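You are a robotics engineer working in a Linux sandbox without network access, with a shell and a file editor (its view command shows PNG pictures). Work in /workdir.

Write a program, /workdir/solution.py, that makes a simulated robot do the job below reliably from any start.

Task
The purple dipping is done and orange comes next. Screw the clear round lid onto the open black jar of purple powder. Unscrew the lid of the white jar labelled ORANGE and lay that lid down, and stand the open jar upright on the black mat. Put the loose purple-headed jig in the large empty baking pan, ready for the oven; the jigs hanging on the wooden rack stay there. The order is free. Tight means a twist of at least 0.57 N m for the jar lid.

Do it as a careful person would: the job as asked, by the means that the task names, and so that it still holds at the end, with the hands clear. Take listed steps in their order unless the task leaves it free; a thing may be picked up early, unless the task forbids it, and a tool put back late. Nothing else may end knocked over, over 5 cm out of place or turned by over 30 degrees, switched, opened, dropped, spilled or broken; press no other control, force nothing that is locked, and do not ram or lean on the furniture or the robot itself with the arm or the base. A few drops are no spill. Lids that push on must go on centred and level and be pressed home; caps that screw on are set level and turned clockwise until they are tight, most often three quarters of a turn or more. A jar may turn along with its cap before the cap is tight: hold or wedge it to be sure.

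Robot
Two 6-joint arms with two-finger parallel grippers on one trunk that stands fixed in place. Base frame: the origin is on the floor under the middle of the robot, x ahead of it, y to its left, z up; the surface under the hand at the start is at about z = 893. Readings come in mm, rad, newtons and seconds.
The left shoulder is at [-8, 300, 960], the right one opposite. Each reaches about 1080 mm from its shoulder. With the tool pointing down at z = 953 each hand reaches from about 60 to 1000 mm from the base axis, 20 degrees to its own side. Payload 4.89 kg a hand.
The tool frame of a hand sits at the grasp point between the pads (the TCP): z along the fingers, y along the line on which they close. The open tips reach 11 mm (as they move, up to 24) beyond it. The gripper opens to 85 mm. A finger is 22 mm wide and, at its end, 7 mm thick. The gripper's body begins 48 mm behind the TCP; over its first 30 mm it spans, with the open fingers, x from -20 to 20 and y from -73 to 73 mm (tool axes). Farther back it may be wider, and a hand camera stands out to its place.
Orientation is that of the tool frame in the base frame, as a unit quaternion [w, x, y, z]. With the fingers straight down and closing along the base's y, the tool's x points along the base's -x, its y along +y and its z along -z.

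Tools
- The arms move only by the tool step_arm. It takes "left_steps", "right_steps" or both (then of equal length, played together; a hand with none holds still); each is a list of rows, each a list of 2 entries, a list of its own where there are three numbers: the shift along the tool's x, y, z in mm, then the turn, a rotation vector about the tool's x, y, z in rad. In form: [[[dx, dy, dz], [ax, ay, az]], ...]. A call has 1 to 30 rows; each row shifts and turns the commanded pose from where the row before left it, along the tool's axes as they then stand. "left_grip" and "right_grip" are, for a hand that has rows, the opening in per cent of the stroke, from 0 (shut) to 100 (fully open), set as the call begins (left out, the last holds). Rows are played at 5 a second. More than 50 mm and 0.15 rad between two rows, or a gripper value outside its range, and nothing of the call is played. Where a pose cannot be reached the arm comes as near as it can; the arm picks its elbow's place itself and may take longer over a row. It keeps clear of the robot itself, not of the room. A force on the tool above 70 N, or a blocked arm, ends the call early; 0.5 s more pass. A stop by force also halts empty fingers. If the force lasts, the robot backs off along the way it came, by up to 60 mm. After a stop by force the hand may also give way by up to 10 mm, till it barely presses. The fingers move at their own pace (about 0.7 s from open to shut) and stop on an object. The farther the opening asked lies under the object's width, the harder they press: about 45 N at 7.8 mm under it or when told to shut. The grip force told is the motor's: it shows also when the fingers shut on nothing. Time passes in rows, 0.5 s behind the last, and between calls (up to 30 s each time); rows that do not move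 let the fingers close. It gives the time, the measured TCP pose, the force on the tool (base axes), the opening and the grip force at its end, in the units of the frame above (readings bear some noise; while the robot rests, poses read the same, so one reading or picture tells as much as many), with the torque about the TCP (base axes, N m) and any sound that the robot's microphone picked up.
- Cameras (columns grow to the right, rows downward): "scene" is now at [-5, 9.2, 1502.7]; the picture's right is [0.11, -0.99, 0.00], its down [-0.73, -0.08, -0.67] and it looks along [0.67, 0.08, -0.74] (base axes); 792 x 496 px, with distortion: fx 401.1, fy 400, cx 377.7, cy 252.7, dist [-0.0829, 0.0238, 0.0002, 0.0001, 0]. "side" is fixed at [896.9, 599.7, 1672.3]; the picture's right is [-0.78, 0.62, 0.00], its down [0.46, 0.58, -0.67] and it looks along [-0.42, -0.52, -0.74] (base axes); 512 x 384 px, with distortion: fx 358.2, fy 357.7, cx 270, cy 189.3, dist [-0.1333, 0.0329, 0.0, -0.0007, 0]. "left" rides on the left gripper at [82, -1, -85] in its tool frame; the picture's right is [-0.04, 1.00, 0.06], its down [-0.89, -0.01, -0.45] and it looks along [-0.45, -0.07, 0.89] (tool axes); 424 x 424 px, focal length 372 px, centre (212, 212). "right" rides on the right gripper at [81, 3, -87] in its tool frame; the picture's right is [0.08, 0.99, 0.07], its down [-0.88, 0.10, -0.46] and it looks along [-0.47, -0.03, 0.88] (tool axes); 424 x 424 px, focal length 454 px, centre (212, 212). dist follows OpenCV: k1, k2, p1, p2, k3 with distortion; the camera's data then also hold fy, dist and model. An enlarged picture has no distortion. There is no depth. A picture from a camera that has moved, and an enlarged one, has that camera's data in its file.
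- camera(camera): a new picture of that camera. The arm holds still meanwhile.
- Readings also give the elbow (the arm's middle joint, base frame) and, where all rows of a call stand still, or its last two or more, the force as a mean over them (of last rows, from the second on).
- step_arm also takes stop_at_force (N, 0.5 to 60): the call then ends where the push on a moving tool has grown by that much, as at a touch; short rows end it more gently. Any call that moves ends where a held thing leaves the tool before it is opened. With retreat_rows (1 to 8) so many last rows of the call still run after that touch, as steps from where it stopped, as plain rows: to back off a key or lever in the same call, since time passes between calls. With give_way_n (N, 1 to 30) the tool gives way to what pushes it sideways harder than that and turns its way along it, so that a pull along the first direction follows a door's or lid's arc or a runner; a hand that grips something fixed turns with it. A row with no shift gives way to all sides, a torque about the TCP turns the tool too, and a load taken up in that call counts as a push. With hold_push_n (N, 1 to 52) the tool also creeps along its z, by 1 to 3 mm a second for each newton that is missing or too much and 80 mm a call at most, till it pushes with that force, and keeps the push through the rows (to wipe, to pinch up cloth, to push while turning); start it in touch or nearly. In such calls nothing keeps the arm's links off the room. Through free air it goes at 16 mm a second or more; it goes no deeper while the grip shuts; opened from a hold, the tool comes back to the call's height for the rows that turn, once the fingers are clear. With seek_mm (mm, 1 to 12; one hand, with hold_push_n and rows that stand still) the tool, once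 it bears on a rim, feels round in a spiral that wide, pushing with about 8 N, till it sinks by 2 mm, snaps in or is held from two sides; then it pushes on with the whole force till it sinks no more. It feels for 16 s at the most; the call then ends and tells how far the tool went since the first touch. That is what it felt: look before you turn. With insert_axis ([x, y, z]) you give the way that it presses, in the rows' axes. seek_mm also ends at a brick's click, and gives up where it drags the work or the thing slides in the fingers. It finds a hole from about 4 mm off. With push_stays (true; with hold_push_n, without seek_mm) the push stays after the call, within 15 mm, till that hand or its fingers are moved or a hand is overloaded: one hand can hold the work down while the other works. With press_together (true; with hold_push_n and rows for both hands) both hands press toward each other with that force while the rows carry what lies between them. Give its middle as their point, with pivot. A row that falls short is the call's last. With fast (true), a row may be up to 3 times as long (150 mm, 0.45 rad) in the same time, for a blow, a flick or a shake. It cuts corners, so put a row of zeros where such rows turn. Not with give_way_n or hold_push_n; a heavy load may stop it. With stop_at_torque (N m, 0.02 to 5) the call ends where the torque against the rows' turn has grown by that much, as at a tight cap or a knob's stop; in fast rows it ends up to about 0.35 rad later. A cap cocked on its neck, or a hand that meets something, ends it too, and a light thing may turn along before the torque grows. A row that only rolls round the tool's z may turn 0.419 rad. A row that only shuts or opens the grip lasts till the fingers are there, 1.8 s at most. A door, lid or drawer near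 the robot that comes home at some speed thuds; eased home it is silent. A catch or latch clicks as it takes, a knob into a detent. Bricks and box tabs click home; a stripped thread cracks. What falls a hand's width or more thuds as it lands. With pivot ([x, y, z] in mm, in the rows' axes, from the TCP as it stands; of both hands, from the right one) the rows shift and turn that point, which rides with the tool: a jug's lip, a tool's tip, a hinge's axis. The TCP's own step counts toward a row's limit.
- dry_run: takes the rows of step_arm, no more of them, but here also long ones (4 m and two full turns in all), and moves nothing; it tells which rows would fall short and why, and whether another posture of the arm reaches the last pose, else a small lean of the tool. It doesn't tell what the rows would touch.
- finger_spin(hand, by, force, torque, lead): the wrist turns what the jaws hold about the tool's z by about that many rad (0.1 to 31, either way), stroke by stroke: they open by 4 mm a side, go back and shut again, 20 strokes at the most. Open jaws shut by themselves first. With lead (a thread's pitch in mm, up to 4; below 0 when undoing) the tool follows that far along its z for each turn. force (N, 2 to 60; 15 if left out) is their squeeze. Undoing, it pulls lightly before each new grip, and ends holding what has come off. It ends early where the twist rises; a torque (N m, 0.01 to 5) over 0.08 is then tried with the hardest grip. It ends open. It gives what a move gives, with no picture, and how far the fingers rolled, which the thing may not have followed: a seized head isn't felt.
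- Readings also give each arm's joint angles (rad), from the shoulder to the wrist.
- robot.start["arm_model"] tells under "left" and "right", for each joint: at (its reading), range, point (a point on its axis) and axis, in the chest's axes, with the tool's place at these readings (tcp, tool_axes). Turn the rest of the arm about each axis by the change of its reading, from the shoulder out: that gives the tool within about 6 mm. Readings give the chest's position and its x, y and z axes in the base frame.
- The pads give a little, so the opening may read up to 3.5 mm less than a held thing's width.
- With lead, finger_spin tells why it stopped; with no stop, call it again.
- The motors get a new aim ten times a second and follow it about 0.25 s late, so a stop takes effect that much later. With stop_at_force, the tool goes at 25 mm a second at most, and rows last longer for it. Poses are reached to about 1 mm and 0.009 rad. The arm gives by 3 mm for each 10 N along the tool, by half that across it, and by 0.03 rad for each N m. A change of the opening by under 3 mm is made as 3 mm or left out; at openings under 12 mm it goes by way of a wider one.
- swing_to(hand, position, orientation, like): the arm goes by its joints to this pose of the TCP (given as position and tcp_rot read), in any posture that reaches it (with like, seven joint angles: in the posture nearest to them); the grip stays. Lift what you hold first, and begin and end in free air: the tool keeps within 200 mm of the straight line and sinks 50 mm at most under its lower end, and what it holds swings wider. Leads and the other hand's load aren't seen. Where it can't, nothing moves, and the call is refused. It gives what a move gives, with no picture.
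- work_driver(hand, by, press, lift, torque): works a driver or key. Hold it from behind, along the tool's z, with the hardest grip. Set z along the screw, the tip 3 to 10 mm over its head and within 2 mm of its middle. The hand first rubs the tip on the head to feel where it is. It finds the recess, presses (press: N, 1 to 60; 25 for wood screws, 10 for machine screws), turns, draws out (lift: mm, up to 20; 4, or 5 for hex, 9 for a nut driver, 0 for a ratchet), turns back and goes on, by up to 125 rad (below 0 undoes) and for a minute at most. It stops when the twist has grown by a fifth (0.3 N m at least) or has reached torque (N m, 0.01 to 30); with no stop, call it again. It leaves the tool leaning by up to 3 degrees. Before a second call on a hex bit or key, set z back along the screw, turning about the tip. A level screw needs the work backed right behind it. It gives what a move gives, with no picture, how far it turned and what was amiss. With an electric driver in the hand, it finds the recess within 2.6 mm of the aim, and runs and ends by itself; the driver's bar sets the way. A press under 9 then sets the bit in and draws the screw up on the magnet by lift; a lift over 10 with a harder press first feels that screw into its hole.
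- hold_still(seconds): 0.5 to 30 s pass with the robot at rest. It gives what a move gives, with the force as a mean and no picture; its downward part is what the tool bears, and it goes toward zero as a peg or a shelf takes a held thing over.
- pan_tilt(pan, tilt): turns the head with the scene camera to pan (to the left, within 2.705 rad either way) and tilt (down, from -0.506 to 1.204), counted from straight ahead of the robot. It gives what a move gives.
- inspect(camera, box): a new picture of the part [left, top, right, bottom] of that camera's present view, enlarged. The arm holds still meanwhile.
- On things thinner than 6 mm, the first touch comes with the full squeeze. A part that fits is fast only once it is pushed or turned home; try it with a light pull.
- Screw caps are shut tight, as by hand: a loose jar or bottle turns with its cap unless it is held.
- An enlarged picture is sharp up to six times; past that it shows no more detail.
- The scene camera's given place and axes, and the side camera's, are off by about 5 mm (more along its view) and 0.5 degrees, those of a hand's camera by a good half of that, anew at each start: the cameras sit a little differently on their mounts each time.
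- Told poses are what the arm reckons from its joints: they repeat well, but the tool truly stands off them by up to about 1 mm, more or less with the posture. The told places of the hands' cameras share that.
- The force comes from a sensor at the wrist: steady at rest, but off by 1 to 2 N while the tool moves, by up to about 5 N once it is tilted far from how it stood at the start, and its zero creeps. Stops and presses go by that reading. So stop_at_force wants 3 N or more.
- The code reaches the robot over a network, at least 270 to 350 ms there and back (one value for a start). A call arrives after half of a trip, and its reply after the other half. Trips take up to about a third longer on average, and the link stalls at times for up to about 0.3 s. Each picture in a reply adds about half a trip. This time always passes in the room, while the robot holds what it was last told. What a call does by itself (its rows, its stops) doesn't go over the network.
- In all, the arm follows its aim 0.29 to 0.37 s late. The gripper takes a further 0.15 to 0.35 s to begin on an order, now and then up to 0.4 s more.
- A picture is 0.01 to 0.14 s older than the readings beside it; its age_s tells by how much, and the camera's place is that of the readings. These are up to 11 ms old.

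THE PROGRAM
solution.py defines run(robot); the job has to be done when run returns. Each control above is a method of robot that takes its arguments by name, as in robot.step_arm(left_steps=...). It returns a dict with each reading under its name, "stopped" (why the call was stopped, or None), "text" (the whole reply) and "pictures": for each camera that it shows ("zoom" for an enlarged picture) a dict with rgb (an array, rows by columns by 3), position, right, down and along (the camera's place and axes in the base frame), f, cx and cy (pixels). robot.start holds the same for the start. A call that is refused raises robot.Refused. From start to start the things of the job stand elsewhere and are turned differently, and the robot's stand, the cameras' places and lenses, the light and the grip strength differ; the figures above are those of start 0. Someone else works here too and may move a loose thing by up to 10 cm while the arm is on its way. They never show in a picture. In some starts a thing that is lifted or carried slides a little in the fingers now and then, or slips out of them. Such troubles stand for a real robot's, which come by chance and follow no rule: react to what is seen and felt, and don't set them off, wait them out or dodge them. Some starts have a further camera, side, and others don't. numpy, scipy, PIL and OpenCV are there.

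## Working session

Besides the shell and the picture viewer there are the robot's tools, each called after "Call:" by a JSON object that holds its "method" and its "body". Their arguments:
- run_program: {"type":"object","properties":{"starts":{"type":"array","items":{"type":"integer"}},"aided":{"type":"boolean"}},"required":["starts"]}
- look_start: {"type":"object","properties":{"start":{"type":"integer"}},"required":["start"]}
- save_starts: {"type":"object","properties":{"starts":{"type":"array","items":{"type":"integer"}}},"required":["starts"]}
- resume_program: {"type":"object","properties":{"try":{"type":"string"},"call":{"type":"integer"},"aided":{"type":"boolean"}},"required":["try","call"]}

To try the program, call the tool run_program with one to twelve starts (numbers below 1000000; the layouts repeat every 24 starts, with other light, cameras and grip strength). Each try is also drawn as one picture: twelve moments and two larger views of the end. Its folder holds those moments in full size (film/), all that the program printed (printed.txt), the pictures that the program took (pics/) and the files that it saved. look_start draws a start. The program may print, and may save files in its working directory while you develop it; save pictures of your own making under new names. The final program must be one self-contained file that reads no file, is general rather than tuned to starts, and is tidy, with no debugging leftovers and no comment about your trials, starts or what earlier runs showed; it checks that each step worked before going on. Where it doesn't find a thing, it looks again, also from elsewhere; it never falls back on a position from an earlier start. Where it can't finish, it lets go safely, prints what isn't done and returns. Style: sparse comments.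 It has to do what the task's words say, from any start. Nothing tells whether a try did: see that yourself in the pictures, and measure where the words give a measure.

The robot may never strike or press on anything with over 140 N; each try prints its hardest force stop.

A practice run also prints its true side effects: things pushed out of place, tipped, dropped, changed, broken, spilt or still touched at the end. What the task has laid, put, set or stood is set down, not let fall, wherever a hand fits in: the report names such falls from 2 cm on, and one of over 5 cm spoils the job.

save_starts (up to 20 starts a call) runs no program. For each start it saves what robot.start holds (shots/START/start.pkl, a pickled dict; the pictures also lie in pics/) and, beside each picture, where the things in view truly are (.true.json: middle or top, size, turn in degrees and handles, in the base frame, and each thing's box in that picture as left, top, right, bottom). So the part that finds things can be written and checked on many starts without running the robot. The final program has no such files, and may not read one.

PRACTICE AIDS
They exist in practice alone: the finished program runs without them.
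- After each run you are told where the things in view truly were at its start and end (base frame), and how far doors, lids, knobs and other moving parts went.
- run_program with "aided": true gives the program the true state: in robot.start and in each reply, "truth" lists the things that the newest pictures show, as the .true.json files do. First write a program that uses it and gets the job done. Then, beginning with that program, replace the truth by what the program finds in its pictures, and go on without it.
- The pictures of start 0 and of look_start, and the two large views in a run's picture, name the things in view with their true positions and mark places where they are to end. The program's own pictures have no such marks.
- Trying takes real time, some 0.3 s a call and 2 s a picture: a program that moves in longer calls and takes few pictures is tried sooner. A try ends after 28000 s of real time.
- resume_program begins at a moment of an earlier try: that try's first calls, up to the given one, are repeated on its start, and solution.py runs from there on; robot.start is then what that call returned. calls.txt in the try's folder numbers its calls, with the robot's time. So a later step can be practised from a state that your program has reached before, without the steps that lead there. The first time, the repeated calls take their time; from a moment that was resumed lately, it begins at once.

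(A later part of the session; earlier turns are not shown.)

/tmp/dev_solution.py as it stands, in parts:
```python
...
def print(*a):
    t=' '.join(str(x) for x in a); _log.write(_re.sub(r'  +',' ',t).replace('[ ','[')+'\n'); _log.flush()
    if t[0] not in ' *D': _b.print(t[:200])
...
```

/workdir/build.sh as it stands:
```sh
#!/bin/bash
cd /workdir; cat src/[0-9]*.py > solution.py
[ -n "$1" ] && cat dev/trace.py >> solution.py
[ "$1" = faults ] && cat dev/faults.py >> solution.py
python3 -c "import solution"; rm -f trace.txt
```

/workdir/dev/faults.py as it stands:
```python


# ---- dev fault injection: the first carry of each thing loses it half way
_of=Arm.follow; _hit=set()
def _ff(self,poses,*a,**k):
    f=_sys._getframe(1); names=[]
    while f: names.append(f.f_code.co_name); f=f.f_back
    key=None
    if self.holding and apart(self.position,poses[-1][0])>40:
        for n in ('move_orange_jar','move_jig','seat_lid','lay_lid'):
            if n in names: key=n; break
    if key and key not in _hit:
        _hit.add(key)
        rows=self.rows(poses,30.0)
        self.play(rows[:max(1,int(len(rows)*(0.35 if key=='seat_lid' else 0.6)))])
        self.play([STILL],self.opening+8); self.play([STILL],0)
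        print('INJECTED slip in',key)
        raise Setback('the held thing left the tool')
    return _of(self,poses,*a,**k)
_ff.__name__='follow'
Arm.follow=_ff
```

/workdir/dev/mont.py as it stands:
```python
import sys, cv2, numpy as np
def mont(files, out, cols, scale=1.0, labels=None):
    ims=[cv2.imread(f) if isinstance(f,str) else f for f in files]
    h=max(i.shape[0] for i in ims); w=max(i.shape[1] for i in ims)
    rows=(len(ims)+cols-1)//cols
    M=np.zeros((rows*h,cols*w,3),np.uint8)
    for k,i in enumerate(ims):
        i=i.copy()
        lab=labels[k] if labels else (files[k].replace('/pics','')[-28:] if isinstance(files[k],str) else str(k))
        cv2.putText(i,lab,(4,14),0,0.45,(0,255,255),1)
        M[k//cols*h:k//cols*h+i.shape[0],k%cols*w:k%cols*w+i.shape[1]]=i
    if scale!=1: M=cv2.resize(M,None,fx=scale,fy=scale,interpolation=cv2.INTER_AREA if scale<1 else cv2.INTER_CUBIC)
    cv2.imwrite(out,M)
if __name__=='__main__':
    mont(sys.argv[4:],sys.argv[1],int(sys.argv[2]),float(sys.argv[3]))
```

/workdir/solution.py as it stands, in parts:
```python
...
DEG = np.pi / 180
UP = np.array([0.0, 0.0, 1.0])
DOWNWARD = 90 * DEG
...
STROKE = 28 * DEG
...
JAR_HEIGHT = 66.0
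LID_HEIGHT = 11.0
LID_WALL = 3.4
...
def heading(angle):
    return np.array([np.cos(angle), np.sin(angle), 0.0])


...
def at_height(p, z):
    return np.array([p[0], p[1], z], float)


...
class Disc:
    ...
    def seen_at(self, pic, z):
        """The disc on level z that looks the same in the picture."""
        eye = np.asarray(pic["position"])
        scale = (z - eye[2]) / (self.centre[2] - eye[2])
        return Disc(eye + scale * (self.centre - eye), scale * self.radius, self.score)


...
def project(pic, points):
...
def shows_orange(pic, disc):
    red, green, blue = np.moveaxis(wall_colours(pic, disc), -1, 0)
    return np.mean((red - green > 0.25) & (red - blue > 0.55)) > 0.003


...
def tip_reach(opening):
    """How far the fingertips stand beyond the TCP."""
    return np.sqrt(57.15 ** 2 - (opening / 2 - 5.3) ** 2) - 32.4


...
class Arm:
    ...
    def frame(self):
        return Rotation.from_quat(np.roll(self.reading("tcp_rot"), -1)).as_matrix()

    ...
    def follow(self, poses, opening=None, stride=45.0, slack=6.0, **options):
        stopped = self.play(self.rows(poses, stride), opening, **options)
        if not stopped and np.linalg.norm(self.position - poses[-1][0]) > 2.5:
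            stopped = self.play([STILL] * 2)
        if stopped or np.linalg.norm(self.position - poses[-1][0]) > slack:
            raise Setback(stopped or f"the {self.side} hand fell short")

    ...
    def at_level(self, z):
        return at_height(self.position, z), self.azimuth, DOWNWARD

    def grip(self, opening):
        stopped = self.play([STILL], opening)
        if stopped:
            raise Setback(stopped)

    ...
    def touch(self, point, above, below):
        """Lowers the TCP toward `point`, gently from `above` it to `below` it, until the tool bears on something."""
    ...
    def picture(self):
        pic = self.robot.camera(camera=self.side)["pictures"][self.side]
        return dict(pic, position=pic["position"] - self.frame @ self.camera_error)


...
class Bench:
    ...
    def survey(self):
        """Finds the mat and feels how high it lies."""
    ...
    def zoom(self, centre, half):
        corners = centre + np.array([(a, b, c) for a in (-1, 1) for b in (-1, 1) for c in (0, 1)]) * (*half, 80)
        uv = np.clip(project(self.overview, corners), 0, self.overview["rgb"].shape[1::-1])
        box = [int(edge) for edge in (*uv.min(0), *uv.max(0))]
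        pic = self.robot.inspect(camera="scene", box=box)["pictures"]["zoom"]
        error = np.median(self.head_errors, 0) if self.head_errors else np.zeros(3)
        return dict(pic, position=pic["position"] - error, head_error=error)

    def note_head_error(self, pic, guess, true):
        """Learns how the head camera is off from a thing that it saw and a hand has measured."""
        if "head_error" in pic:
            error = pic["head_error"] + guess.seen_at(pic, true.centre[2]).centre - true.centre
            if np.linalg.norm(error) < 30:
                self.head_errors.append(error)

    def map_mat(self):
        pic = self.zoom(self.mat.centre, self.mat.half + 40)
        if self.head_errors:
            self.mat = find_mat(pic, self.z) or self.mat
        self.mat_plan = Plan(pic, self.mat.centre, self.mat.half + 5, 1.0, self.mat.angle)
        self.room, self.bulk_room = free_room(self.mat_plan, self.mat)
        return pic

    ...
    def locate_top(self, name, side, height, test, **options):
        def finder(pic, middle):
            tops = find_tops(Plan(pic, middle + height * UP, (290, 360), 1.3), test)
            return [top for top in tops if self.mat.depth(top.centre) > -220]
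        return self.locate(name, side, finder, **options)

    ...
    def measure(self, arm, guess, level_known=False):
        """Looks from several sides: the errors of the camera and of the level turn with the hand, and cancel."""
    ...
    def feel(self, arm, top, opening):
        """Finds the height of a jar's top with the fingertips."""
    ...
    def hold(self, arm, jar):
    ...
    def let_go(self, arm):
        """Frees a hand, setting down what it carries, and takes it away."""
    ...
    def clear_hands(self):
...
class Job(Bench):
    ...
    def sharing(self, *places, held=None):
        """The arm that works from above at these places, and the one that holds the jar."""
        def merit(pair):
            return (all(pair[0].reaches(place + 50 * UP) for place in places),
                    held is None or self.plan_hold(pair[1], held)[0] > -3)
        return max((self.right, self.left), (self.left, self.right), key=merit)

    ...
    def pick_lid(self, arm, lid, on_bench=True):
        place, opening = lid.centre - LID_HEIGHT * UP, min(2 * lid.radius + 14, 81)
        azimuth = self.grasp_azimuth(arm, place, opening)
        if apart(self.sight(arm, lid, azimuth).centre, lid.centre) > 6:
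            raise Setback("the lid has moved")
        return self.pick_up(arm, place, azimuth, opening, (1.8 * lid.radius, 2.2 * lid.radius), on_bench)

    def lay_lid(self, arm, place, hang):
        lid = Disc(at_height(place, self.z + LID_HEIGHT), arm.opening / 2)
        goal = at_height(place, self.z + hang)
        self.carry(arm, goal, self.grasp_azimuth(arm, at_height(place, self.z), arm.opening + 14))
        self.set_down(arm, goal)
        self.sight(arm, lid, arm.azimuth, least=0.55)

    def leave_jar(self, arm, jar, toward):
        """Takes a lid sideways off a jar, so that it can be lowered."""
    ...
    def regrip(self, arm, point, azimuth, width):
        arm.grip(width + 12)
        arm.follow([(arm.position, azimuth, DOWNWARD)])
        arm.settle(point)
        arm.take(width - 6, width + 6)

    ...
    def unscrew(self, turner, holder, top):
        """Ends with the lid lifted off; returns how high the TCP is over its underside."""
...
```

View /workdir/view/a.png

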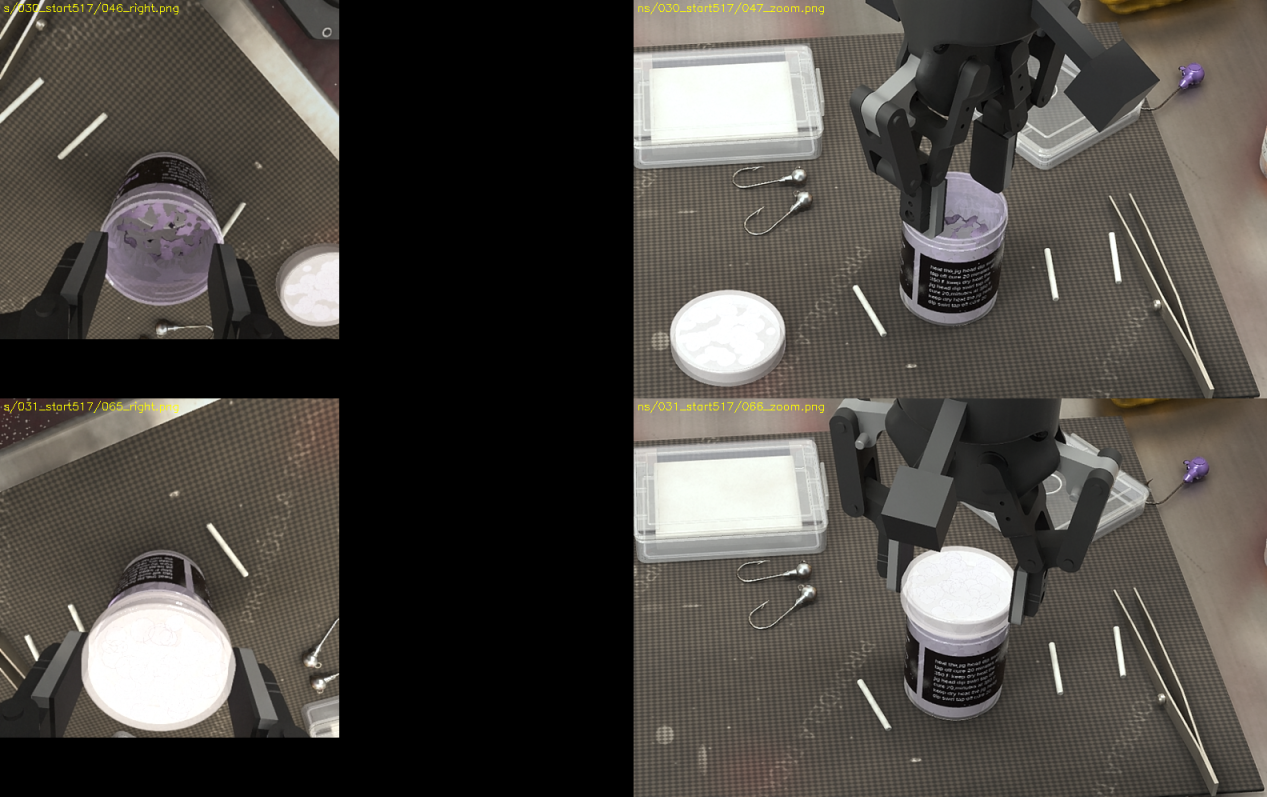

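```bash
cd /workdir
grep -A16 "shut with" runs/024_start517/trace.txt | cut -c1-130; grep -B2 "shut with" runs/024_start517/trace.txt | cut -c1-130; grep -A75 "pick_up 2" runs/021_start48013/trace.txt | grep -E "touch<seat|pick_up " | head -27 | cut -c45-120; grep -E "measure|feel Disc|grip<take<pick" runs/021_start48013/trace.txt | grep -v travel | head -8 | cut -c1-120; python3 dev/mont.py view/a.png 2 1 runs/023_start517/film/04_180s.png runs/023_start517/pics/107_zoom.png
```

```text
The purple jar is shut with 1.06 N m.
 204.7 r rise<park<let_go [610. -56. 1014.5] az 268 gap 72.2/0 F [0.2 -0.4 -0.5] Tz 0.00 
 207.9 r park<let_go<clear_hands [329.9 -429.1 1169.1] az 180 gap 85.0/0 F [-0.2 0.2 -0.7] Tz -0.02 
 209.4 l grip<let_go<clear_hands [611. -48.6 918.4] az 258 gap 85.0/0 F [3. -1.1 -1.3] Tz -0.50 
 211.2 l let_go<clear_hands [624.7 13.2 947.5] az 258 gap 85.0/0 F [3.6 -1.4 -1.8] Tz -0.61 
 212.5 l rise<park<let_go [624.6 13.2 1014.6] az 258 gap 85.0/0 F [3.6 -0.6 -2. ] Tz -0.58 
 216.0 l park<let_go<clear_hands [328.8 480.2 1167.4] az 180 gap 85.0/0 F [1.2 0. 0.4] Tz -0.03 
 217.3 l park<let_go<clear_hands [328.9 480.3 1167. ] az 180 gap 85.0/0 F [0.7 0.3 0.1] Tz -0.03 
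Done: screwing the clear lid onto the purple jar.
 227.4 r travel<views<locate [509.2 -193.4 1168.1] az 180 gap 85.0/0 F [-0.6 -0.3 -0.2] Tz 0.00 
 229.8 r travel<views<locate [608.7 -194. 1169.6] az 180 gap 85.0/0 F [-0.3 -0.4 -0.3] Tz -0.01 
 233.4 r park<views<locate [329. -429.3 1169. ] az 180 gap 85.0/0 F [-0.1 -0.3 0.1] Tz 0.00 
 237.3 r travel<views<locate [487.1 10.6 1169.1] az 180 gap 85.0/0 F [-0.3 -0.2 -0.3] Tz 0.00 
 240.6 r travel<views<locate [584. 11.5 1169.3] az 180 gap 85.0/0 F [0.1 -0.4 0. ] Tz -0.02 
 245.6 r park<views<locate [330. -429.5 1168.4] az 180 gap 85.0/0 F [-0.1 0.2 0.3] Tz 0.01 
 247.3 l travel<views<locate [441. 395.3 1170.2] az 180 gap 85.0/0 F [-0.1 -0.8 0. ] Tz -0.03 
 249.7 l travel<views<locate [541.2 395.9 1169.1] az 180 gap 85.0/0 F [-1.1 -0.5 0.6] Tz -0.02 
 201.5 r tighten<screw_on<shut_purple_jar [609.4 -55.8 969.4] az 270 gap 59.3/42 F [-3.9 -1.4 0.8] Tz 1.07 
 203.4 r grip<tighten<screw_on [609.1 -55.9 969.4] az 270 gap 72.2/0 F [0.1 -0.3 -0.2] Tz 0.01 
The purple jar is shut with 1.06 N m.

.6 -56.3 974.8] az 230 gap 59.6/49 F [0.7 0.2 0.3] Tz -0.03 STOP
.8 -55.3 974.9] az 230 gap 59.6/48 F [0.5 0. -0.3] Tz -0.02 STOP
. -56.4 974.6] az 230 gap 59.6/49 F [0.6 0. -0.4] Tz -0.03 STOP
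.2 -56.1 974.7] az 230 gap 59.6/48 F [0.4 -0.1 0. ] Tz -0.02 STOP
.9 -54.9 974.3] az 230 gap 59.6/49 F [0.7 -0.1 0.7] Tz 0.00 STOP
.9 -55.5 974.7] az 230 gap 59.6/48 F [0.1 0.1 0.4] Tz -0.02 STOP
.3 -56.1 974.5] az 230 gap 59.6/48 F [0.3 0.4 -0.3] Tz -0.01 STOP
.7 -56.9 975. ] az 230 gap 59.6/49 F [0.5 0.2 0.5] Tz -0.03 STOP
.4 -55.2 974.5] az 230 gap 59.6/48 F [0.7 0.5 0.5] Tz -0.01 STOP
.5 -56.3 974.6] az 230 gap 59.6/49 F [-0.1 0.5 -0.6] Tz -0.02 STOP
.6 -57.3 974.6] az 230 gap 59.6/48 F [0.6 0.1 -0.1] Tz -0.02 STOP
.6 -55.6 974.6] az 230 gap 59.6/48 F [0.2 0.1 0.4] Tz -0.02 STOP
.1 -57. 974.8] az 230 gap 59.6/49 F [0.5 -0.1 0.9] Tz -0.04 STOP
.7 -55. 974.7] az 230 gap 59.6/48 F [0.3 0. 0.2] Tz -0.01 STOP
.9 -54.6 974.8] az 230 gap 59.6/49 F [0.3 0.3 0.5] Tz -0.01 STOP
. -57.1 974.8] az 230 gap 59.6/48 F [0.5 0.2 0.2] Tz -0.02 STOP
.1 -55.4 974.4] az 230 gap 59.6/49 F [0.1 0.8 0.1] Tz -0.03 STOP
.2 -54.9 974.6] az 230 gap 59.6/48 F [0.1 0.1 0.6] Tz 0.00 STOP
. -53.9 974.6] az 230 gap 59.6/48 F [0.4 0.6 0.2] Tz -0.01 STOP
.7 -57.2 974.5] az 230 gap 59.6/48 F [0. 0.3 0.3] Tz -0.04 STOP
. -54.3 974.7] az 230 gap 59.6/48 F [0.3 0.1 0.4] Tz -0.02 STOP
.1 -56.3 974.7] az 230 gap 59.6/49 F [0.1 0. 0.5] Tz -0.01 STOP
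.4 -53.8 974.7] az 230 gap 59.6/49 F [0.6 -0.3 0.4] Tz -0.03 STOP
.9 -56.8 974.8] az 230 gap 59.6/48 F [0.2 0.1 0.9] Tz -0.01 STOP
.5 -57.2 974.9] az 230 gap 59.6/48 F [0.4 0. 0.8] Tz -0.01 STOP

* measure Disc[568.6 59.9 901.2] r29.6 s0.00 
* measure Disc[609.2 -55.9 956.2] r25.8 s0.00 
* feel Disc[609.2 -55.9 954.2] r25.8 s0.00 
 119.5 r grip<take<pick_up [569.1 59.6 911. ] az 230 gap 59.6/48 F [0.3 0. -0.2] Tz -0.02 
* measure Disc[568.8 60.2 901.2] r29.6 s0.00 
* measure Disc[609.5 -55.5 956.2] r25.9 s0.00 
* feel Disc[609.5 -55.5 954. ] r25.9 s0.00 
 306.6 r grip<take<pick_up [568.5 59.6 911.2] az 200 gap 59.6/48 F [0.9 0.2 -0.8] Tz -0.03 
```

View /workdir/view/a.png

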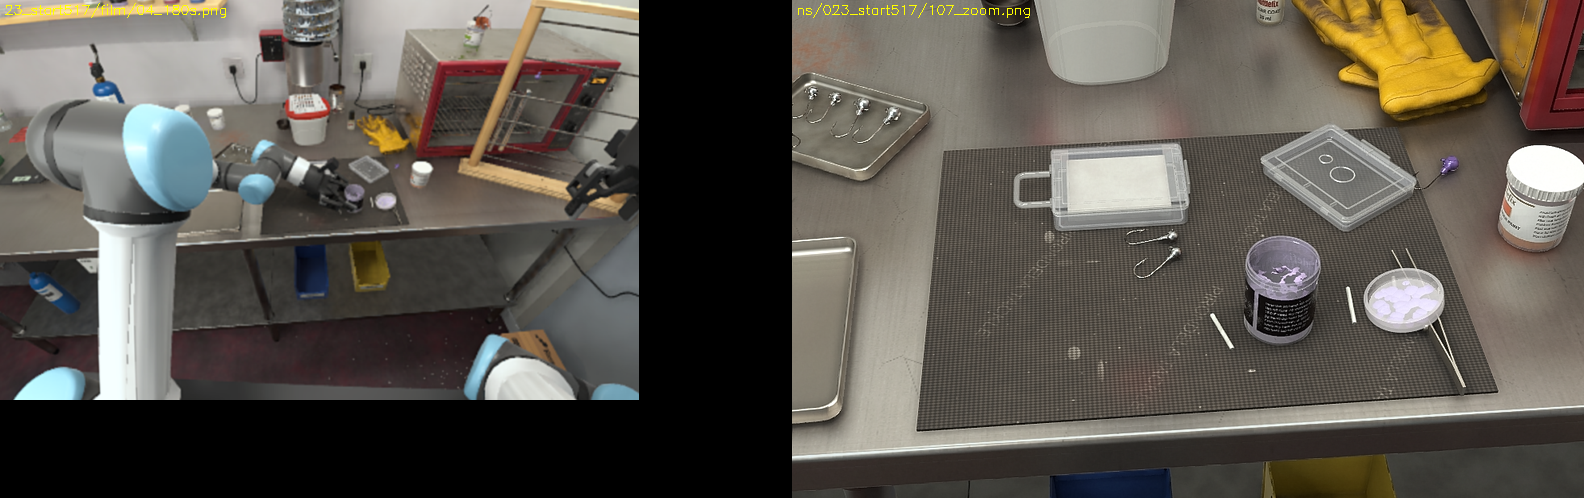

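```bash
cd /workdir && cat > dev/t517.py <<'E'

def snap(robot,job):
    p=job.overview
    robot.camera(camera='right')
    u,v=project(p,np.array([609,-56,945.]))
    robot.inspect(camera='scene',box=[int(u-60),int(v-45),int(u+60),int(v+45)])
def _run(robot):
    job=Job(robot); job.z=889.7; job.overview=robot.camera(camera='scene')['pictures']['scene']
    job.plan_hold=lambda a,j:(16,258*DEG)
    t,h=job.right,job.left; width=59.4
    print('start',t.position)
    rim=Disc(at_height(t.position,953.6),26.0)
    point = rim.centre + (tip_reach(width) - 4) * UP
    t.grip(width + 12); snap(robot,job)
    t.follow([(t.position, 258*DEG, DOWNWARD)])
    t.follow([(point, t.azimuth, DOWNWARD)], stride=5.0, stop_at_force=6)
    middle = job.hold(h, rim); snap(robot,job)
    try: job.regrip(t, point, middle + STROKE, width)
    except Setback as e: print('x',e)
    snap(robot,job)
E
./build.sh dev; cat dev/t517.py >> solution.py
```

```text
(no output)
```

Call:
{"method": "resume_program", "body": {"try": "023_start517", "call": 63}}

```text
start 517: the program ran to its end; ended at 169 s after 16 calls; force stops 0; side effects: jar purple is still touched; jar purple/cap is still touched; picture: runs/032_start517/film.png
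truly, at the start (base frame, mm): powder paint jar middle [609.0, -56.0, 922.0], turned 45.0 degrees; powder paint jar middle [719.0, -268.0, 920.0], turned 176.0 degrees; black bench mat top [677.0, 14.0, 891.0], turned -174.0 degrees; freshly painted jig middle [789.0, -197.0, 893.0], turned -173.0 degrees; baking pan middle [572.0, 394.0, 896.0], turned 99.0 degrees; tweezers leg middle [602.0, -175.0, 896.0], turned to -0.0 degrees (shut 0.0, open 4.0); long tweezers middle [610.0, -166.0, 895.0], turned 10.0 degrees; jar lid middle [719.0, -268.0, 949.0], turned 176.0 degrees; jar lid middle [569.0, 60.0, 896.0], turned -174.0 degrees; spare masking pin middle [638.0, -148.0, 892.0], turned -90.0 degrees; spare masking pin middle [624.0, -112.0, 892.0], turned -87.0 degrees; spare masking pin middle [594.0, -14.0, 892.0], turned -66.0 degrees; ball jig middle [668.0, 39.0, 894.0], turned -130.0 degrees; bench mat middle [677.0, 12.0, 889.0], turned -173.0 degrees; ball jig middle [699.0, 45.0, 894.0], turned -168.0 degrees; left oven door middle [852.0, -422.0, 1059.0], turned to 0.0 degrees (shut 0.0, open 105.0)
truly, at the end (base frame, mm): powder paint jar middle [609.0, -56.0, 922.0], turned 45.0 degrees; powder paint jar middle [719.0, -268.0, 920.0], turned 176.0 degrees; black bench mat top [677.0, 14.0, 891.0], turned -174.0 degrees; freshly painted jig middle [789.0, -197.0, 893.0], turned -173.0 degrees; baking pan middle [572.0, 394.0, 896.0], turned 99.0 degrees; jar lid middle [609.0, -56.0, 954.0], turned -171.0 degrees; spare masking pin middle [594.0, -14.0, 892.0], turned -66.0 degrees; spare masking pin middle [624.0, -112.0, 892.0], turned -87.0 degrees; bench mat middle [677.0, 12.0, 889.0], turned -173.0 degrees; ball jig middle [668.0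, 39.0, 894.0], turned -130.0 degrees; spare masking pin middle [638.0, -148.0, 892.0], turned -90.0 degrees; long tweezers middle [610.0, -166.0, 895.0], turned 10.0 degrees; tweezers leg middle [602.0, -175.0, 896.0], turned to -0.0 degrees (shut 0.0, open 4.0); flat parts box middle [776.0, -113.0, 896.0], turned -140.0 degrees; flat parts box lid middle [778.0, -115.0, 907.0], turned to -0.0 degrees (shut 0.0, open 150.0); foam-lined jig box lid middle [753.0, 70.0, 913.0], turned to -0.0 degrees (shut 0.0, open 150.0)
truly, parts that move: tweezers leg turns from 0 (shut) to 4 (open) degrees: -0 at the start, -0 to -0 on the way, -0 at the end; left oven door turns from 0 (shut) to 105 (open) degrees: 0 at the start, 0 to 0 on the way, 0 at the end; flat parts box lid turns from 0 (shut) to 150 (open) degrees: -0 at the start, -0 to -0 on the way, -0 at the end; foam-lined jig box lid turns from 0 (shut) to 150 (open) degrees: -0 at the start, -0 to -0 on the way, -0 at the end
start [608.8 -55.3 974.5]
```

```bash
cd /workdir && ./build.sh; cut -c1-140 runs/032_start517/trace.txt; python3 dev/mont.py view/a.png 3 0.7 runs/032_start517/pics/*right.png runs/032_start517/pics/*zoom.png
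```

```text
start [608.8 -55.3 974.5]
 146.4 r grip<_run [608.9 -55.3 974.5] az 160 gap 71.8/0 F [0.1 -0.3 -0.1] Tz 0.01 
 150.8 r _run [608.7 -55.2 974.2] az 258 gap 71.8/0 F [0.1 -0.3 0. ] Tz 0.00 
 152.1 r _run [608.2 -55.3 968.8] az 258 gap 71.8/0 F [0.1 0. 0.7] Tz 0.00 
 156.4 l hold<_run [623.5 14.6 948.2] az 258 gap 85.0/0 F [2.5 -0.6 -0.6] Tz -0.45 
 160.1 l hold<_run [610.7 -48. 918.3] az 258 gap 85.0/0 F [3.6 -0.7 -1.8] Tz -0.55 
 162.3 l grip<take<hold [610.8 -47.7 918.3] az 258 gap 51.9/41 F [3.1 -0.3 -1.3] Tz -0.47 
 164.3 r grip<regrip<_run [608.3 -55.4 968.9] az 258 gap 71.8/0 F [-0.1 0.1 0.2] Tz -0.01 
 166.0 r regrip<_run [608.3 -55.3 969. ] az 286 gap 71.8/0 F [-0.2 -0.2 -0.2] Tz -0.01 
 168.1 r grip<take<regrip [608.7 -55.3 969.3] az 286 gap 59.3/41 F [0.4 -0.2 -0.2] Tz 0.00 
```

View /workdir/view/a.png

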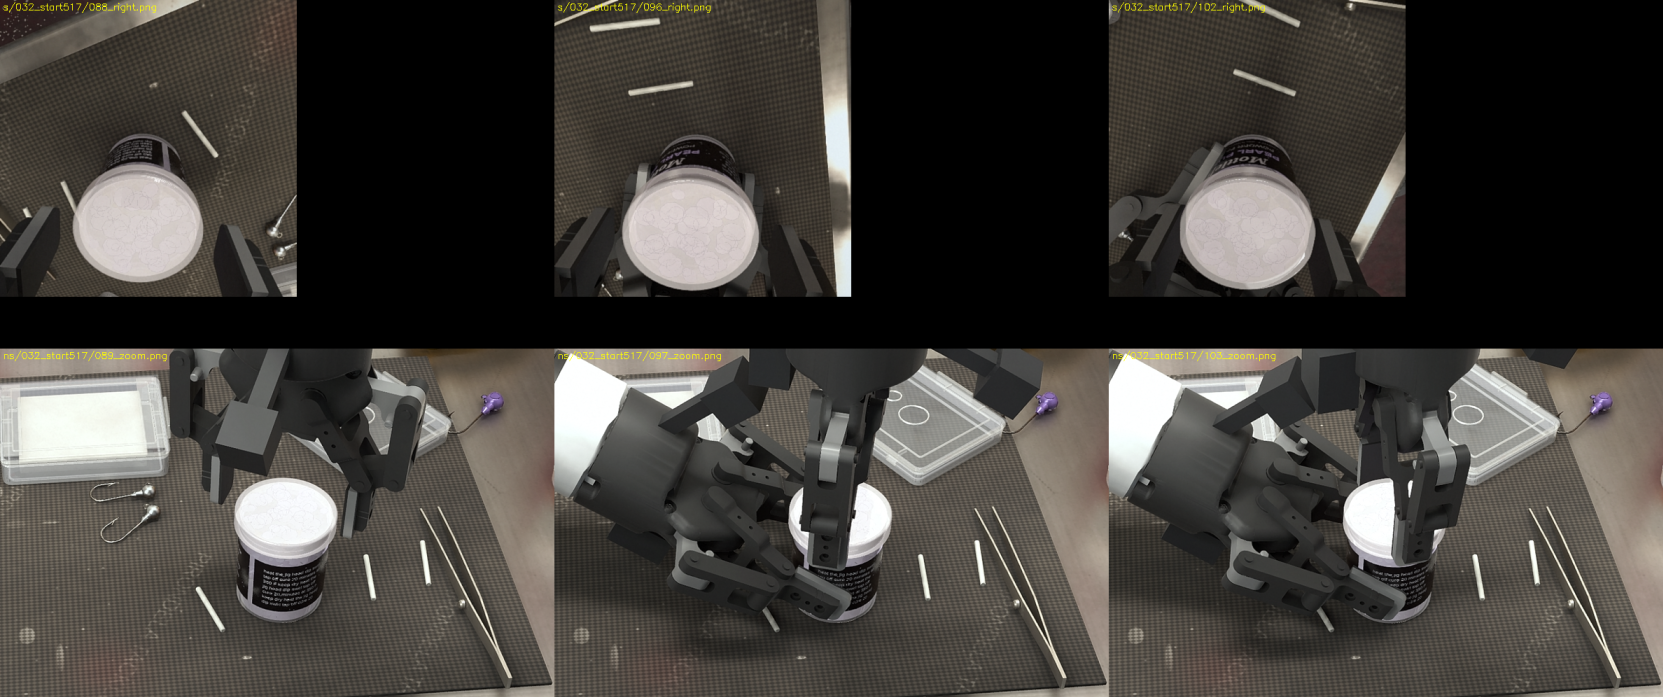

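```bash
cd /workdir
cat > dev/tseat.py <<'E'

def _run(robot):
    job=Job(robot); job.survey(); job.map_mat()
    guess,pic=job.locate_top("clear lid",0,LID_HEIGHT,is_lid,sure=lambda pic,lid: lid.score>0.88 and not shows_orange(pic,lid.seen_at(pic,job.z+JAR_HEIGHT)))
    mouth=job.locate_top("purple jar",0,JAR_HEIGHT,is_purple_mouth)[0]
    t,h=job.sharing(mouth.centre,guess.centre,held=mouth)
    lid=job.measure(t,guess,level_known=True); job.note_head_error(pic,guess,lid); home=lid
    rim=replace(mouth,radius=lid.radius-LID_WALL)
    for k,off in enumerate((1.2,1.6,2.0,1.0,2.5,1.4,1.8,3.2)):
        try:
            if k: lid=job.measure(t,home)
            rim=job.measure(t,rim)
            if not k: rim=job.feel(t,rim,2*rim.radius-9)
            job.jars["purple"]=Disc(rim.centre+6*UP,lid.radius)
            hang=job.pick_lid(t,lid)
            inhand=(lid.centre-t.position)@t.frame[:,0]*t.frame[:,0]*[1,1,0]
            on=rim.centre+hang*UP-inhand; aim=on+off*heading(k*2.4)
            t.follow([t.at_level(on[2]+14)],stride=20.0); t.follow([(aim+14*UP,t.azimuth,DOWNWARD)],stride=20.0)
            t.follow([(aim+4*UP,t.azimuth,DOWNWARD)],stride=3.0)
            felt=t.touch(aim,16,14); d=(t.position-on)@t.frame
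            t.grip(2*lid.radius+12); t.picture()
            t.follow([t.at_level(on[2]+26)],stride=15.0)
            top=job.feel(t,Disc(rim.centre+8*UP,lid.radius),0)
            z=top.centre[2]-rim.centre[2]; extra=''
            if z>7.2:
                for a in (0,180,90):
                    extra+=' %.1f'%(job.feel(t,Disc(rim.centre+8*UP+10*heading(k*2.4+a*DEG),lid.radius),0).centre[2]-rim.centre[2])
                job.zoom(rim.centre-40*UP,(40,40))
                top=job.feel(t,top,0); z2=top.centre[2]-rim.centre[2]; extra+=' then %.1f'%z2
            else: z2=z
            print('X off %.1f (x %.1f y %.1f) sink %.1f %s top %.1f%s'%(np.hypot(*d[:2]),d[0],d[1],d[2],'' if felt else 'NOTOUCH',z,extra))
            if z2>7.2:
                hang=job.pick_lid(t,job.measure(t,top),on_bench=False)
            else:
                hang=job.unscrew(t,h,top); job.let_go(h)
            job.leave_jar(t,rim,home.centre); job.lay_lid(t,home.centre,hang)
        except Setback as e:
            print('X setback',e); job.zoom(rim.centre-40*UP,(60,60)); job.clear_hands(); break
E
./build.sh dev; cat dev/tseat.py >> solution.py
```

```text
(no output)
```

Call:
{"method": "run_program", "body": {"starts": [517,15006,48013,139]}}

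```text
start 517: the program ran to its end; ended at 531 s after 253 calls; force stops 0; side effects: none; picture: runs/033_start517/film.png
truly, at the start (base frame, mm): powder paint jar middle [609.0, -56.0, 922.0], turned 45.0 degrees; powder paint jar middle [719.0, -268.0, 920.0], turned 176.0 degrees; black bench mat top [677.0, 14.0, 891.0], turned -174.0 degrees; freshly painted jig middle [789.0, -197.0, 893.0], turned -173.0 degrees; baking pan middle [572.0, 394.0, 896.0], turned 99.0 degrees; tweezers leg middle [602.0, -175.0, 896.0], turned to -0.0 degrees (shut 0.0, open 4.0); long tweezers middle [610.0, -166.0, 895.0], turned 10.0 degrees; jar lid middle [719.0, -268.0, 949.0], turned 176.0 degrees; jar lid middle [569.0, 60.0, 896.0], turned -174.0 degrees; spare masking pin middle [638.0, -148.0, 892.0], turned -90.0 degrees; spare masking pin middle [624.0, -112.0, 892.0], turned -87.0 degrees; spare masking pin middle [594.0, -14.0, 892.0], turned -66.0 degrees; ball jig middle [668.0, 39.0, 894.0], turned -130.0 degrees; bench mat middle [677.0, 12.0, 889.0], turned -173.0 degrees; ball jig middle [699.0, 45.0, 894.0], turned -168.0 degrees; left oven door middle [852.0, -422.0, 1059.0], turned to 0.0 degrees (shut 0.0, open 105.0)
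truly, at the end (base frame, mm): powder paint jar middle [611.0, -45.0, 922.0], turned -178.0 degrees; powder paint jar middle [719.0, -268.0, 920.0], turned 176.0 degrees; black bench mat top [677.0, 14.0, 891.0], turned -174.0 degrees; freshly painted jig middle [789.0, -197.0, 893.0], turned -173.0 degrees; baking pan middle [572.0, 394.0, 896.0], turned 99.0 degrees; fan switch middle [427.0, 665.0, 798.0], turned to -0.0 degrees (shut 0.0, open 50.0); locking forceps middle [590.0, 646.0, 890.0], turned -126.0 degrees; forceps handle middle [616.0, 646.0, 890.0], turned to -0.0 degrees (shut 0.0, open 30.0)
truly, parts that move: tweezers leg turns from 0 (shut) to 4 (open) degrees: -0 at the start, -0 to -0 on the way, -0 at the end; left oven door turns from 0 (shut) to 105 (open) degrees: 0 at the start, 0 to 0 on the way, 0 at the end; fan switch turns from 0 (shut) to 50 (open) degrees: -0 at the start, -0 to -0 on the way, -0 at the end; flat parts box lid turns from 0 (shut) to 150 (open) degrees: -0 at the start, -0 to -0 on the way, -0 at the end; forceps handle turns from 0 (shut) to 30 (open) degrees: -0 at the start, -0 to -0 on the way, -0 at the end; foam-lined jig box lid turns from 0 (shut) to 150 (open) degrees: -0 at the start, -0 to -0 on the way, -0 at the end
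X off 1.0 (x -0.9 y 0.4) sink 0.1  top 8.8 7.7 10.1 8.9 then 8.7
X off 1.2 (x -0.5 y 1.1) sink 0.4  top 5.0
X off 1.9 (x -0.7 y -1.8) sink 0.1  top 8.8 7.3 4.8 4.8 then 4.9
X setback no jar was felt

start 15006: the program ran to its end; ended at 582 s after 268 calls; force stops 0; side effects: none; picture: runs/033_start15006/film.png
truly, at the start (base frame, mm): powder paint jar middle [598.0, 161.0, 786.0], turned 92.0 degrees; powder paint jar middle [698.0, -222.0, 784.0], turned -167.0 degrees; black bench mat top [652.0, 37.0, 756.0], turned -174.0 degrees; freshly painted jig middle [759.0, -167.0, 758.0], turned -173.0 degrees; baking pan middle [538.0, 401.0, 760.0], turned -83.0 degrees; jar lid middle [698.0, -222.0, 812.0], turned -167.0 degrees; tweezers leg middle [580.0, -144.0, 760.0], turned to -0.0 degrees (shut 0.0, open 4.0); long tweezers middle [588.0, -135.0, 759.0], turned 10.0 degrees; jar lid middle [548.0, 81.0, 760.0], turned -174.0 degrees; spare masking pin middle [614.0, -118.0, 757.0], turned -90.0 degrees; foam-lined jig box lid middle [725.0, 90.0, 775.0], turned to -0.0 degrees (shut 0.0, open 150.0); hard foam pad middle [725.0, 94.0, 764.0], turned -173.0 degrees; foam-lined jig box middle [723.0, 111.0, 763.0], turned -173.0 degrees; ball jig middle [643.0, 61.0, 758.0], turned -130.0 degrees; spare masking pin middle [601.0, -84.0, 757.0], turned -88.0 degrees; ball jig middle [673.0, 66.0, 758.0], turned -168.0 degrees
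truly, at the end (base frame, mm): powder paint jar middle [597.0, 157.0, 786.0], turned 21.0 degrees; powder paint jar middle [698.0, -222.0, 784.0], turned -167.0 degrees; black bench mat top [652.0, 37.0, 756.0], turned -174.0 degrees; freshly painted jig middle [759.0, -167.0, 758.0], turned -173.0 degrees; baking pan middle [538.0, 401.0, 760.0], turned -83.0 degrees; forceps handle middle [552.0, 613.0, 755.0], turned to -0.0 degrees (shut 0.0, open 30.0); locking forceps middle [536.0, 632.0, 755.0], turned -176.0 degrees; extinguisher strap middle [520.0, -774.0, 972.0], turned to 0.0 degrees (shut 0.0, open 110.0); jig with eyes middle [708.0, -578.0, 1047.0], turned 157.0 degrees; jig with eyes middle [689.0, -625.0, 1047.0], turned 157.0 degrees; fan switch middle [414.0, 660.0, 676.0], turned to -0.0 degrees (shut 0.0, open 50.0); wooden jig rack middle [692.0, -604.0, 967.0], turned -113.0 degrees; jig with eyes middle [750.0, -478.0, 1047.0], turned 157.0 degrees; fire extinguisher middle [504.0, -811.0, 965.0], turned -174.0 degrees
truly, parts that move: tweezers leg turns from 0 (shut) to 4 (open) degrees: -0 at the start, -0 to -0 on the way, -0 at the end; foam-lined jig box lid turns from 0 (shut) to 150 (open) degrees: -0 at the start, -0 to -0 on the way, -0 at the end; left oven door turns from 0 (shut) to 105 (open) degrees: 0 at the start, 0 to 0 on the way, 0 at the end; flat parts box lid turns from 0 (shut) to 150 (open) degrees: -0 at the start, -0 to -0 on the way, -0 at the end; forceps handle turns from 0 (shut) to 30 (open) degrees: -0 at the start, -0 to -0 on the way, -0 at the end; extinguisher strap turns from 0 (shut) to 110 (open) degrees: 0 at the start, 0 to 0 on the way, 0 at the end; fan switch turns from 0 (shut) to 50 (open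) degrees: -0 at the start, -0 to -0 on the way, -0 at the end
X off 1.1 (x -1.0 y -0.4) sink 0.5  top 4.7
X off 1.5 (x -0.1 y 1.5) sink 0.0  top 10.7 9.3 9.8 9.8 then 10.3
X off 2.1 (x 2.1 y -0.1) sink 0.2  top 8.0 4.7 4.8 4.7 then 4.7
X setback no jar was felt

start 48013: the program ran to its end; ended at 221 s after 100 calls; force stops 0; side effects: jar purple was pushed out of place; picture: runs/033_start48013/film.png
truly, at the start (base frame, mm): powder paint jar middle [609.0, -56.0, 922.0], turned 45.0 degrees; powder paint jar middle [719.0, -268.0, 920.0], turned 176.0 degrees; black bench mat top [677.0, 14.0, 891.0], turned -174.0 degrees; freshly painted jig middle [789.0, -197.0, 893.0], turned -173.0 degrees; baking pan middle [572.0, 394.0, 896.0], turned 99.0 degrees; tweezers leg middle [602.0, -175.0, 896.0], turned to -0.0 degrees (shut 0.0, open 4.0); long tweezers middle [610.0, -166.0, 895.0], turned 10.0 degrees; jar lid middle [569.0, 60.0, 896.0], turned -174.0 degrees; jar lid middle [719.0, -268.0, 949.0], turned 176.0 degrees; spare masking pin middle [638.0, -148.0, 892.0], turned -90.0 degrees; spare masking pin middle [624.0, -112.0, 892.0], turned -87.0 degrees; ball jig middle [668.0, 39.0, 894.0], turned -130.0 degrees; ball jig middle [699.0, 45.0, 894.0], turned -168.0 degrees; foam-lined jig box lid middle [753.0, 70.0, 913.0], turned to -0.0 degrees (shut 0.0, open 150.0); bench mat middle [677.0, 12.0, 889.0], turned -173.0 degrees; hard foam pad middle [753.0, 75.0, 900.0], turned -173.0 degrees
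truly, at the end (base frame, mm): powder paint jar middle [576.0, 40.0, 922.0], turned -36.0 degrees; powder paint jar middle [719.0, -268.0, 920.0], turned 176.0 degrees; black bench mat top [677.0, 14.0, 891.0], turned -174.0 degrees; freshly painted jig middle [789.0, -197.0, 893.0], turned -173.0 degrees; baking pan middle [572.0, 394.0, 896.0], turned 99.0 degrees; fan switch middle [427.0, 665.0, 798.0], turned to -0.0 degrees (shut 0.0, open 50.0); locking forceps middle [590.0, 646.0, 890.0], turned -126.0 degrees; forceps handle middle [616.0, 646.0, 890.0], turned to -0.0 degrees (shut 0.0, open 30.0)
truly, parts that move: tweezers leg turns from 0 (shut) to 4 (open) degrees: -0 at the start, -0 to -0 on the way, -0 at the end; foam-lined jig box lid turns from 0 (shut) to 150 (open) degrees: -0 at the start, -0 to -0 on the way, -0 at the end; flat parts box lid turns from 0 (shut) to 150 (open) degrees: -0 at the start, -0 to -0 on the way, -0 at the end; fan switch turns from 0 (shut) to 50 (open) degrees: -0 at the start, -0 to -0 on the way, -0 at the end; left oven door turns from 0 (shut) to 105 (open) degrees: 0 at the start, 0 to 0 on the way, 0 at the end; forceps handle turns from 0 (shut) to 30 (open) degrees: -0 at the start, -0 to -0 on the way, -0 at the end
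X off 1.5 (x -1.4 y -0.5) sink 0.2  top 8.6 7.8 9.9 7.5 then 8.7
X setback stopped in row 6 (right hand): the force on the tool changed by as much as was asked; the commanded pose now lies on the row's line, as far along as the tool got

start 139: the program ran to its end; ended at 182 s after 82 calls; force stops 0; side effects: none; picture: runs/033_start139/film.png
truly, at the start (base frame, mm): powder paint jar middle [588.0, 166.0, 909.0], turned 113.0 degrees; powder paint jar middle [688.0, -276.0, 906.0], turned -173.0 degrees; black bench mat top [644.0, 4.0, 875.0], turned -174.0 degrees; freshly painted jig middle [764.0, -225.0, 877.0], turned -173.0 degrees; baking pan middle [532.0, 370.0, 880.0], turned 172.0 degrees; jar lid middle [528.0, 54.0, 880.0], turned -174.0 degrees; long tweezers middle [593.0, -143.0, 879.0], turned 7.0 degrees; tweezers leg middle [585.0, -152.0, 879.0], turned to -0.0 degrees (shut 0.0, open 4.0); spare masking pin middle [586.0, -131.0, 876.0], turned -88.0 degrees; spare masking pin middle [601.0, -170.0, 876.0], turned -91.0 degrees; spare masking pin middle [554.0, -25.0, 876.0], turned -67.0 degrees; jar lid middle [688.0, -276.0, 938.0], turned -173.0 degrees; ball jig middle [635.0, 31.0, 878.0], turned -130.0 degrees; foam-lined jig box lid middle [727.0, 64.0, 895.0], turned to -0.0 degrees (shut 0.0, open 150.0); ball jig middle [668.0, 37.0, 878.0], turned -169.0 degrees; hard foam pad middle [726.0, 69.0, 884.0], turned -174.0 degrees
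truly, at the end (base frame, mm): powder paint jar middle [589.0, 166.0, 909.0], turned 114.0 degrees; powder paint jar middle [688.0, -276.0, 906.0], turned -173.0 degrees; black bench mat top [644.0, 4.0, 875.0], turned -174.0 degrees; freshly painted jig middle [764.0, -225.0, 877.0], turned -173.0 degrees; baking pan middle [532.0, 370.0, 880.0], turned 172.0 degrees; locking forceps middle [600.0, 581.0, 874.0], turned -135.0 degrees; forceps handle middle [628.0, 577.0, 874.0], turned to -0.0 degrees (shut 0.0, open 30.0); fan switch middle [380.0, 705.0, 784.0], turned to -0.0 degrees (shut 0.0, open 50.0); jar lid middle [688.0, -276.0, 938.0], turned -173.0 degrees; jig with eyes middle [751.0, -575.0, 1205.0], turned 157.0 degrees
truly, parts that move: tweezers leg turns from 0 (shut) to 4 (open) degrees: -0 at the start, -0 to -0 on the way, -0 at the end; foam-lined jig box lid turns from 0 (shut) to 150 (open) degrees: -0 at the start, -0 to -0 on the way, -0 at the end; forceps handle turns from 0 (shut) to 30 (open) degrees: -0 at the start, -0 to -0 on the way, -0 at the end; fan switch turns from 0 (shut) to 50 (open) degrees: -0 at the start, -0 to -0 on the way, -0 at the end; flat parts box lid turns from 0 (shut) to 150 (open) degrees: -0 at the start, -0 to -0 on the way, -0 at the end
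X off 1.7 (x -1.7 y -0.2) sink 0.6  top 11.4 10.8 10.1 10.7 then 10.8
X setback the lid has moved
```

```bash
cd /workdir && ./build.sh; ls runs | tail -4
```

```text
033_start139
033_start15006
033_start48013
033_start517
```

```bash
cd /workdir
for s in 517 15006; do grep -B13 "X setback" runs/033_start$s/trace.txt | sed 's/<_run//; s/Tz.*[0-9] / /' | cut -c1-150; done; grep -B12 "X setback" runs/033_start48013/trace.txt | sed 's/<_run//; s/Tz.*[0-9] / /'| cut -c1-130
python3 dev/mont.py view/a.png 3 0.7 $(for s in 517 15006; do ls runs/033_start$s/pics/*right.png | tail -2; ls runs/033_start$s/pics/*zoom.png | tail -1; done)
```

```text
 501.9 r touch<pick_up<pick_lid [572.3 58.6 905.5] az 230 gap 74.1/0 F [-0.2 0.2 1.4]  STOP
 503.4 r pick_up<pick_lid [571.4 58.6 910.9] az 230 gap 74.1/0 F [0.4 -0.2 -0.4]  
 505.4 r grip<take<pick_up [571.6 58.8 910.9] az 230 gap 59.3/41 F [0.5 0. -0.2]  
* pick_up 21.20 
 507.3 r _run [571.3 58.5 989. ] az 230 gap 59.3/41 F [0.1 0.1 -0.1]  
 509.6 r _run [611.2 -44.9 988.6] az 230 gap 58.9/39 F [-0.2 0.5 -0.3]  
 511.3 r _run [611.3 -43.7 978.9] az 230 gap 58.9/39 F [-0.2 0.2 -0.1]  
 513.4 r touch [610.7 -44. 974.5] az 230 gap 58.9/40 F [0.1 -0.2 0.6]  STOP
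 514.8 r grip [610.7 -44. 974.5] az 230 gap 71.8/0 F [0.1 -0.2 -0.1]  
 516.6 r _run [610.9 -44. 1000.8] az 230 gap 71.8/0 F [-0.2 -0.3 -0.7]  
 518.3 r feel [610.6 -45.5 1009. ] az 230 gap 0.0/34 F [0.1 0. -0.5]  
 519.6 r touch<feel [611. -45.5 999.4] az 230 gap 0.0/34 F [0. -0.2 0.2]  
 524.3 r touch<feel [610.6 -45.4 973.4] az 230 gap 0.0/34 F [0.3 0.1 0.2]  
X setback no jar was felt
 551.5 r touch<pick_up<pick_lid [547.6 81.1 770.8] az 200 gap 72.4/0 F [1.2 0.9 0.7]  STOP
 552.9 r pick_up<pick_lid [547.8 80.3 775.8] az 200 gap 72.4/0 F [1.6 0.5 -0.8]  
 555.5 r grip<take<pick_up [547.6 80.3 775.8] az 200 gap 56.5/34 F [1.6 0.4 -0.6]  
* pick_up 21.10 
 557.3 r _run [548.2 80.2 850.8] az 200 gap 56.9/34 F [1.4 0.5 -1.1]  
 559.2 r _run [596.3 157.2 850.6] az 200 gap 56.9/34 F [1.3 0.5 -0.9]  
 561.0 r _run [597.5 157.2 841. ] az 200 gap 56.9/34 F [1.4 0.2 -0.4]  
 563.3 r touch [597.6 156.8 835.8] az 200 gap 56.9/34 F [1.2 0. 1.1]  STOP
 564.9 r grip [597.6 156.8 835.8] az 200 gap 70.6/0 F [1.4 0.2 0.1]  
 566.8 r _run [597.8 156.8 862.7] az 200 gap 70.6/0 F [1.4 0.4 -0.8]  
 568.5 r feel [596.6 156.6 869.5] az 200 gap 0.0/29 F [1.2 0.1 -0.8]  
 569.9 r touch<feel [596.6 156.7 862.5] az 200 gap 0.0/29 F [1.1 0.4 -1.2]  
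 574.7 r touch<feel [596.9 156.5 834.1] az 200 gap 0.0/28 F [1.6 0.3 0. ]  
X setback no jar was felt
 191.7 r travel<sight<measure [609.1 -56.8 1034.1] az 45 gap 85.2/0 F [0.2 -0.4 -0.2]  
* sight Disc[609. -55.5 962.8] r28.9 s0.88 
* measure Disc[608.5 -56.2 962.8] r29.3 s0.00 
 197.3 r travel<sight<pick_lid [609.1 -56.4 1032.4] az 200 gap 85.2/0 F [0.6 -0.3 -0.5]  
* sight Disc[607.3 -56.9 962.8] r30.0 s0.84 
 200.2 r pick_up<pick_lid [608.7 -56.6 999.4] az 200 gap 72.4/0 F [0.4 0.6 -0.4]  
 202.6 r pick_up<pick_lid [608.3 -56.2 971.9] az 200 gap 72.4/0 F [0.4 0.4 -0.5]  
 205.0 r grip<take<pick_up [608.3 -56.2 972.4] az 200 gap 59.6/48 F [0.4 0.3 -0.5]  
* pick_up 20.60 
 206.2 r leave_jar [608.5 -56.1 989.6] az 200 gap 59.6/48 F [0.4 0.3 -1.5]  
 209.1 r leave_jar [575.3 40.9 989.8] az 120 gap 59.6/48 F [0.5 0.1 -1.2]  
 211.2 r carry<lay_lid [575.4 40.4 971.5] az 120 gap 59.6/48 F [0.7 0. 0.8]  STOP
X setback stopped in row 6 (right hand): the force on the tool changed by as much as was asked; the commanded pose now lies on the
```

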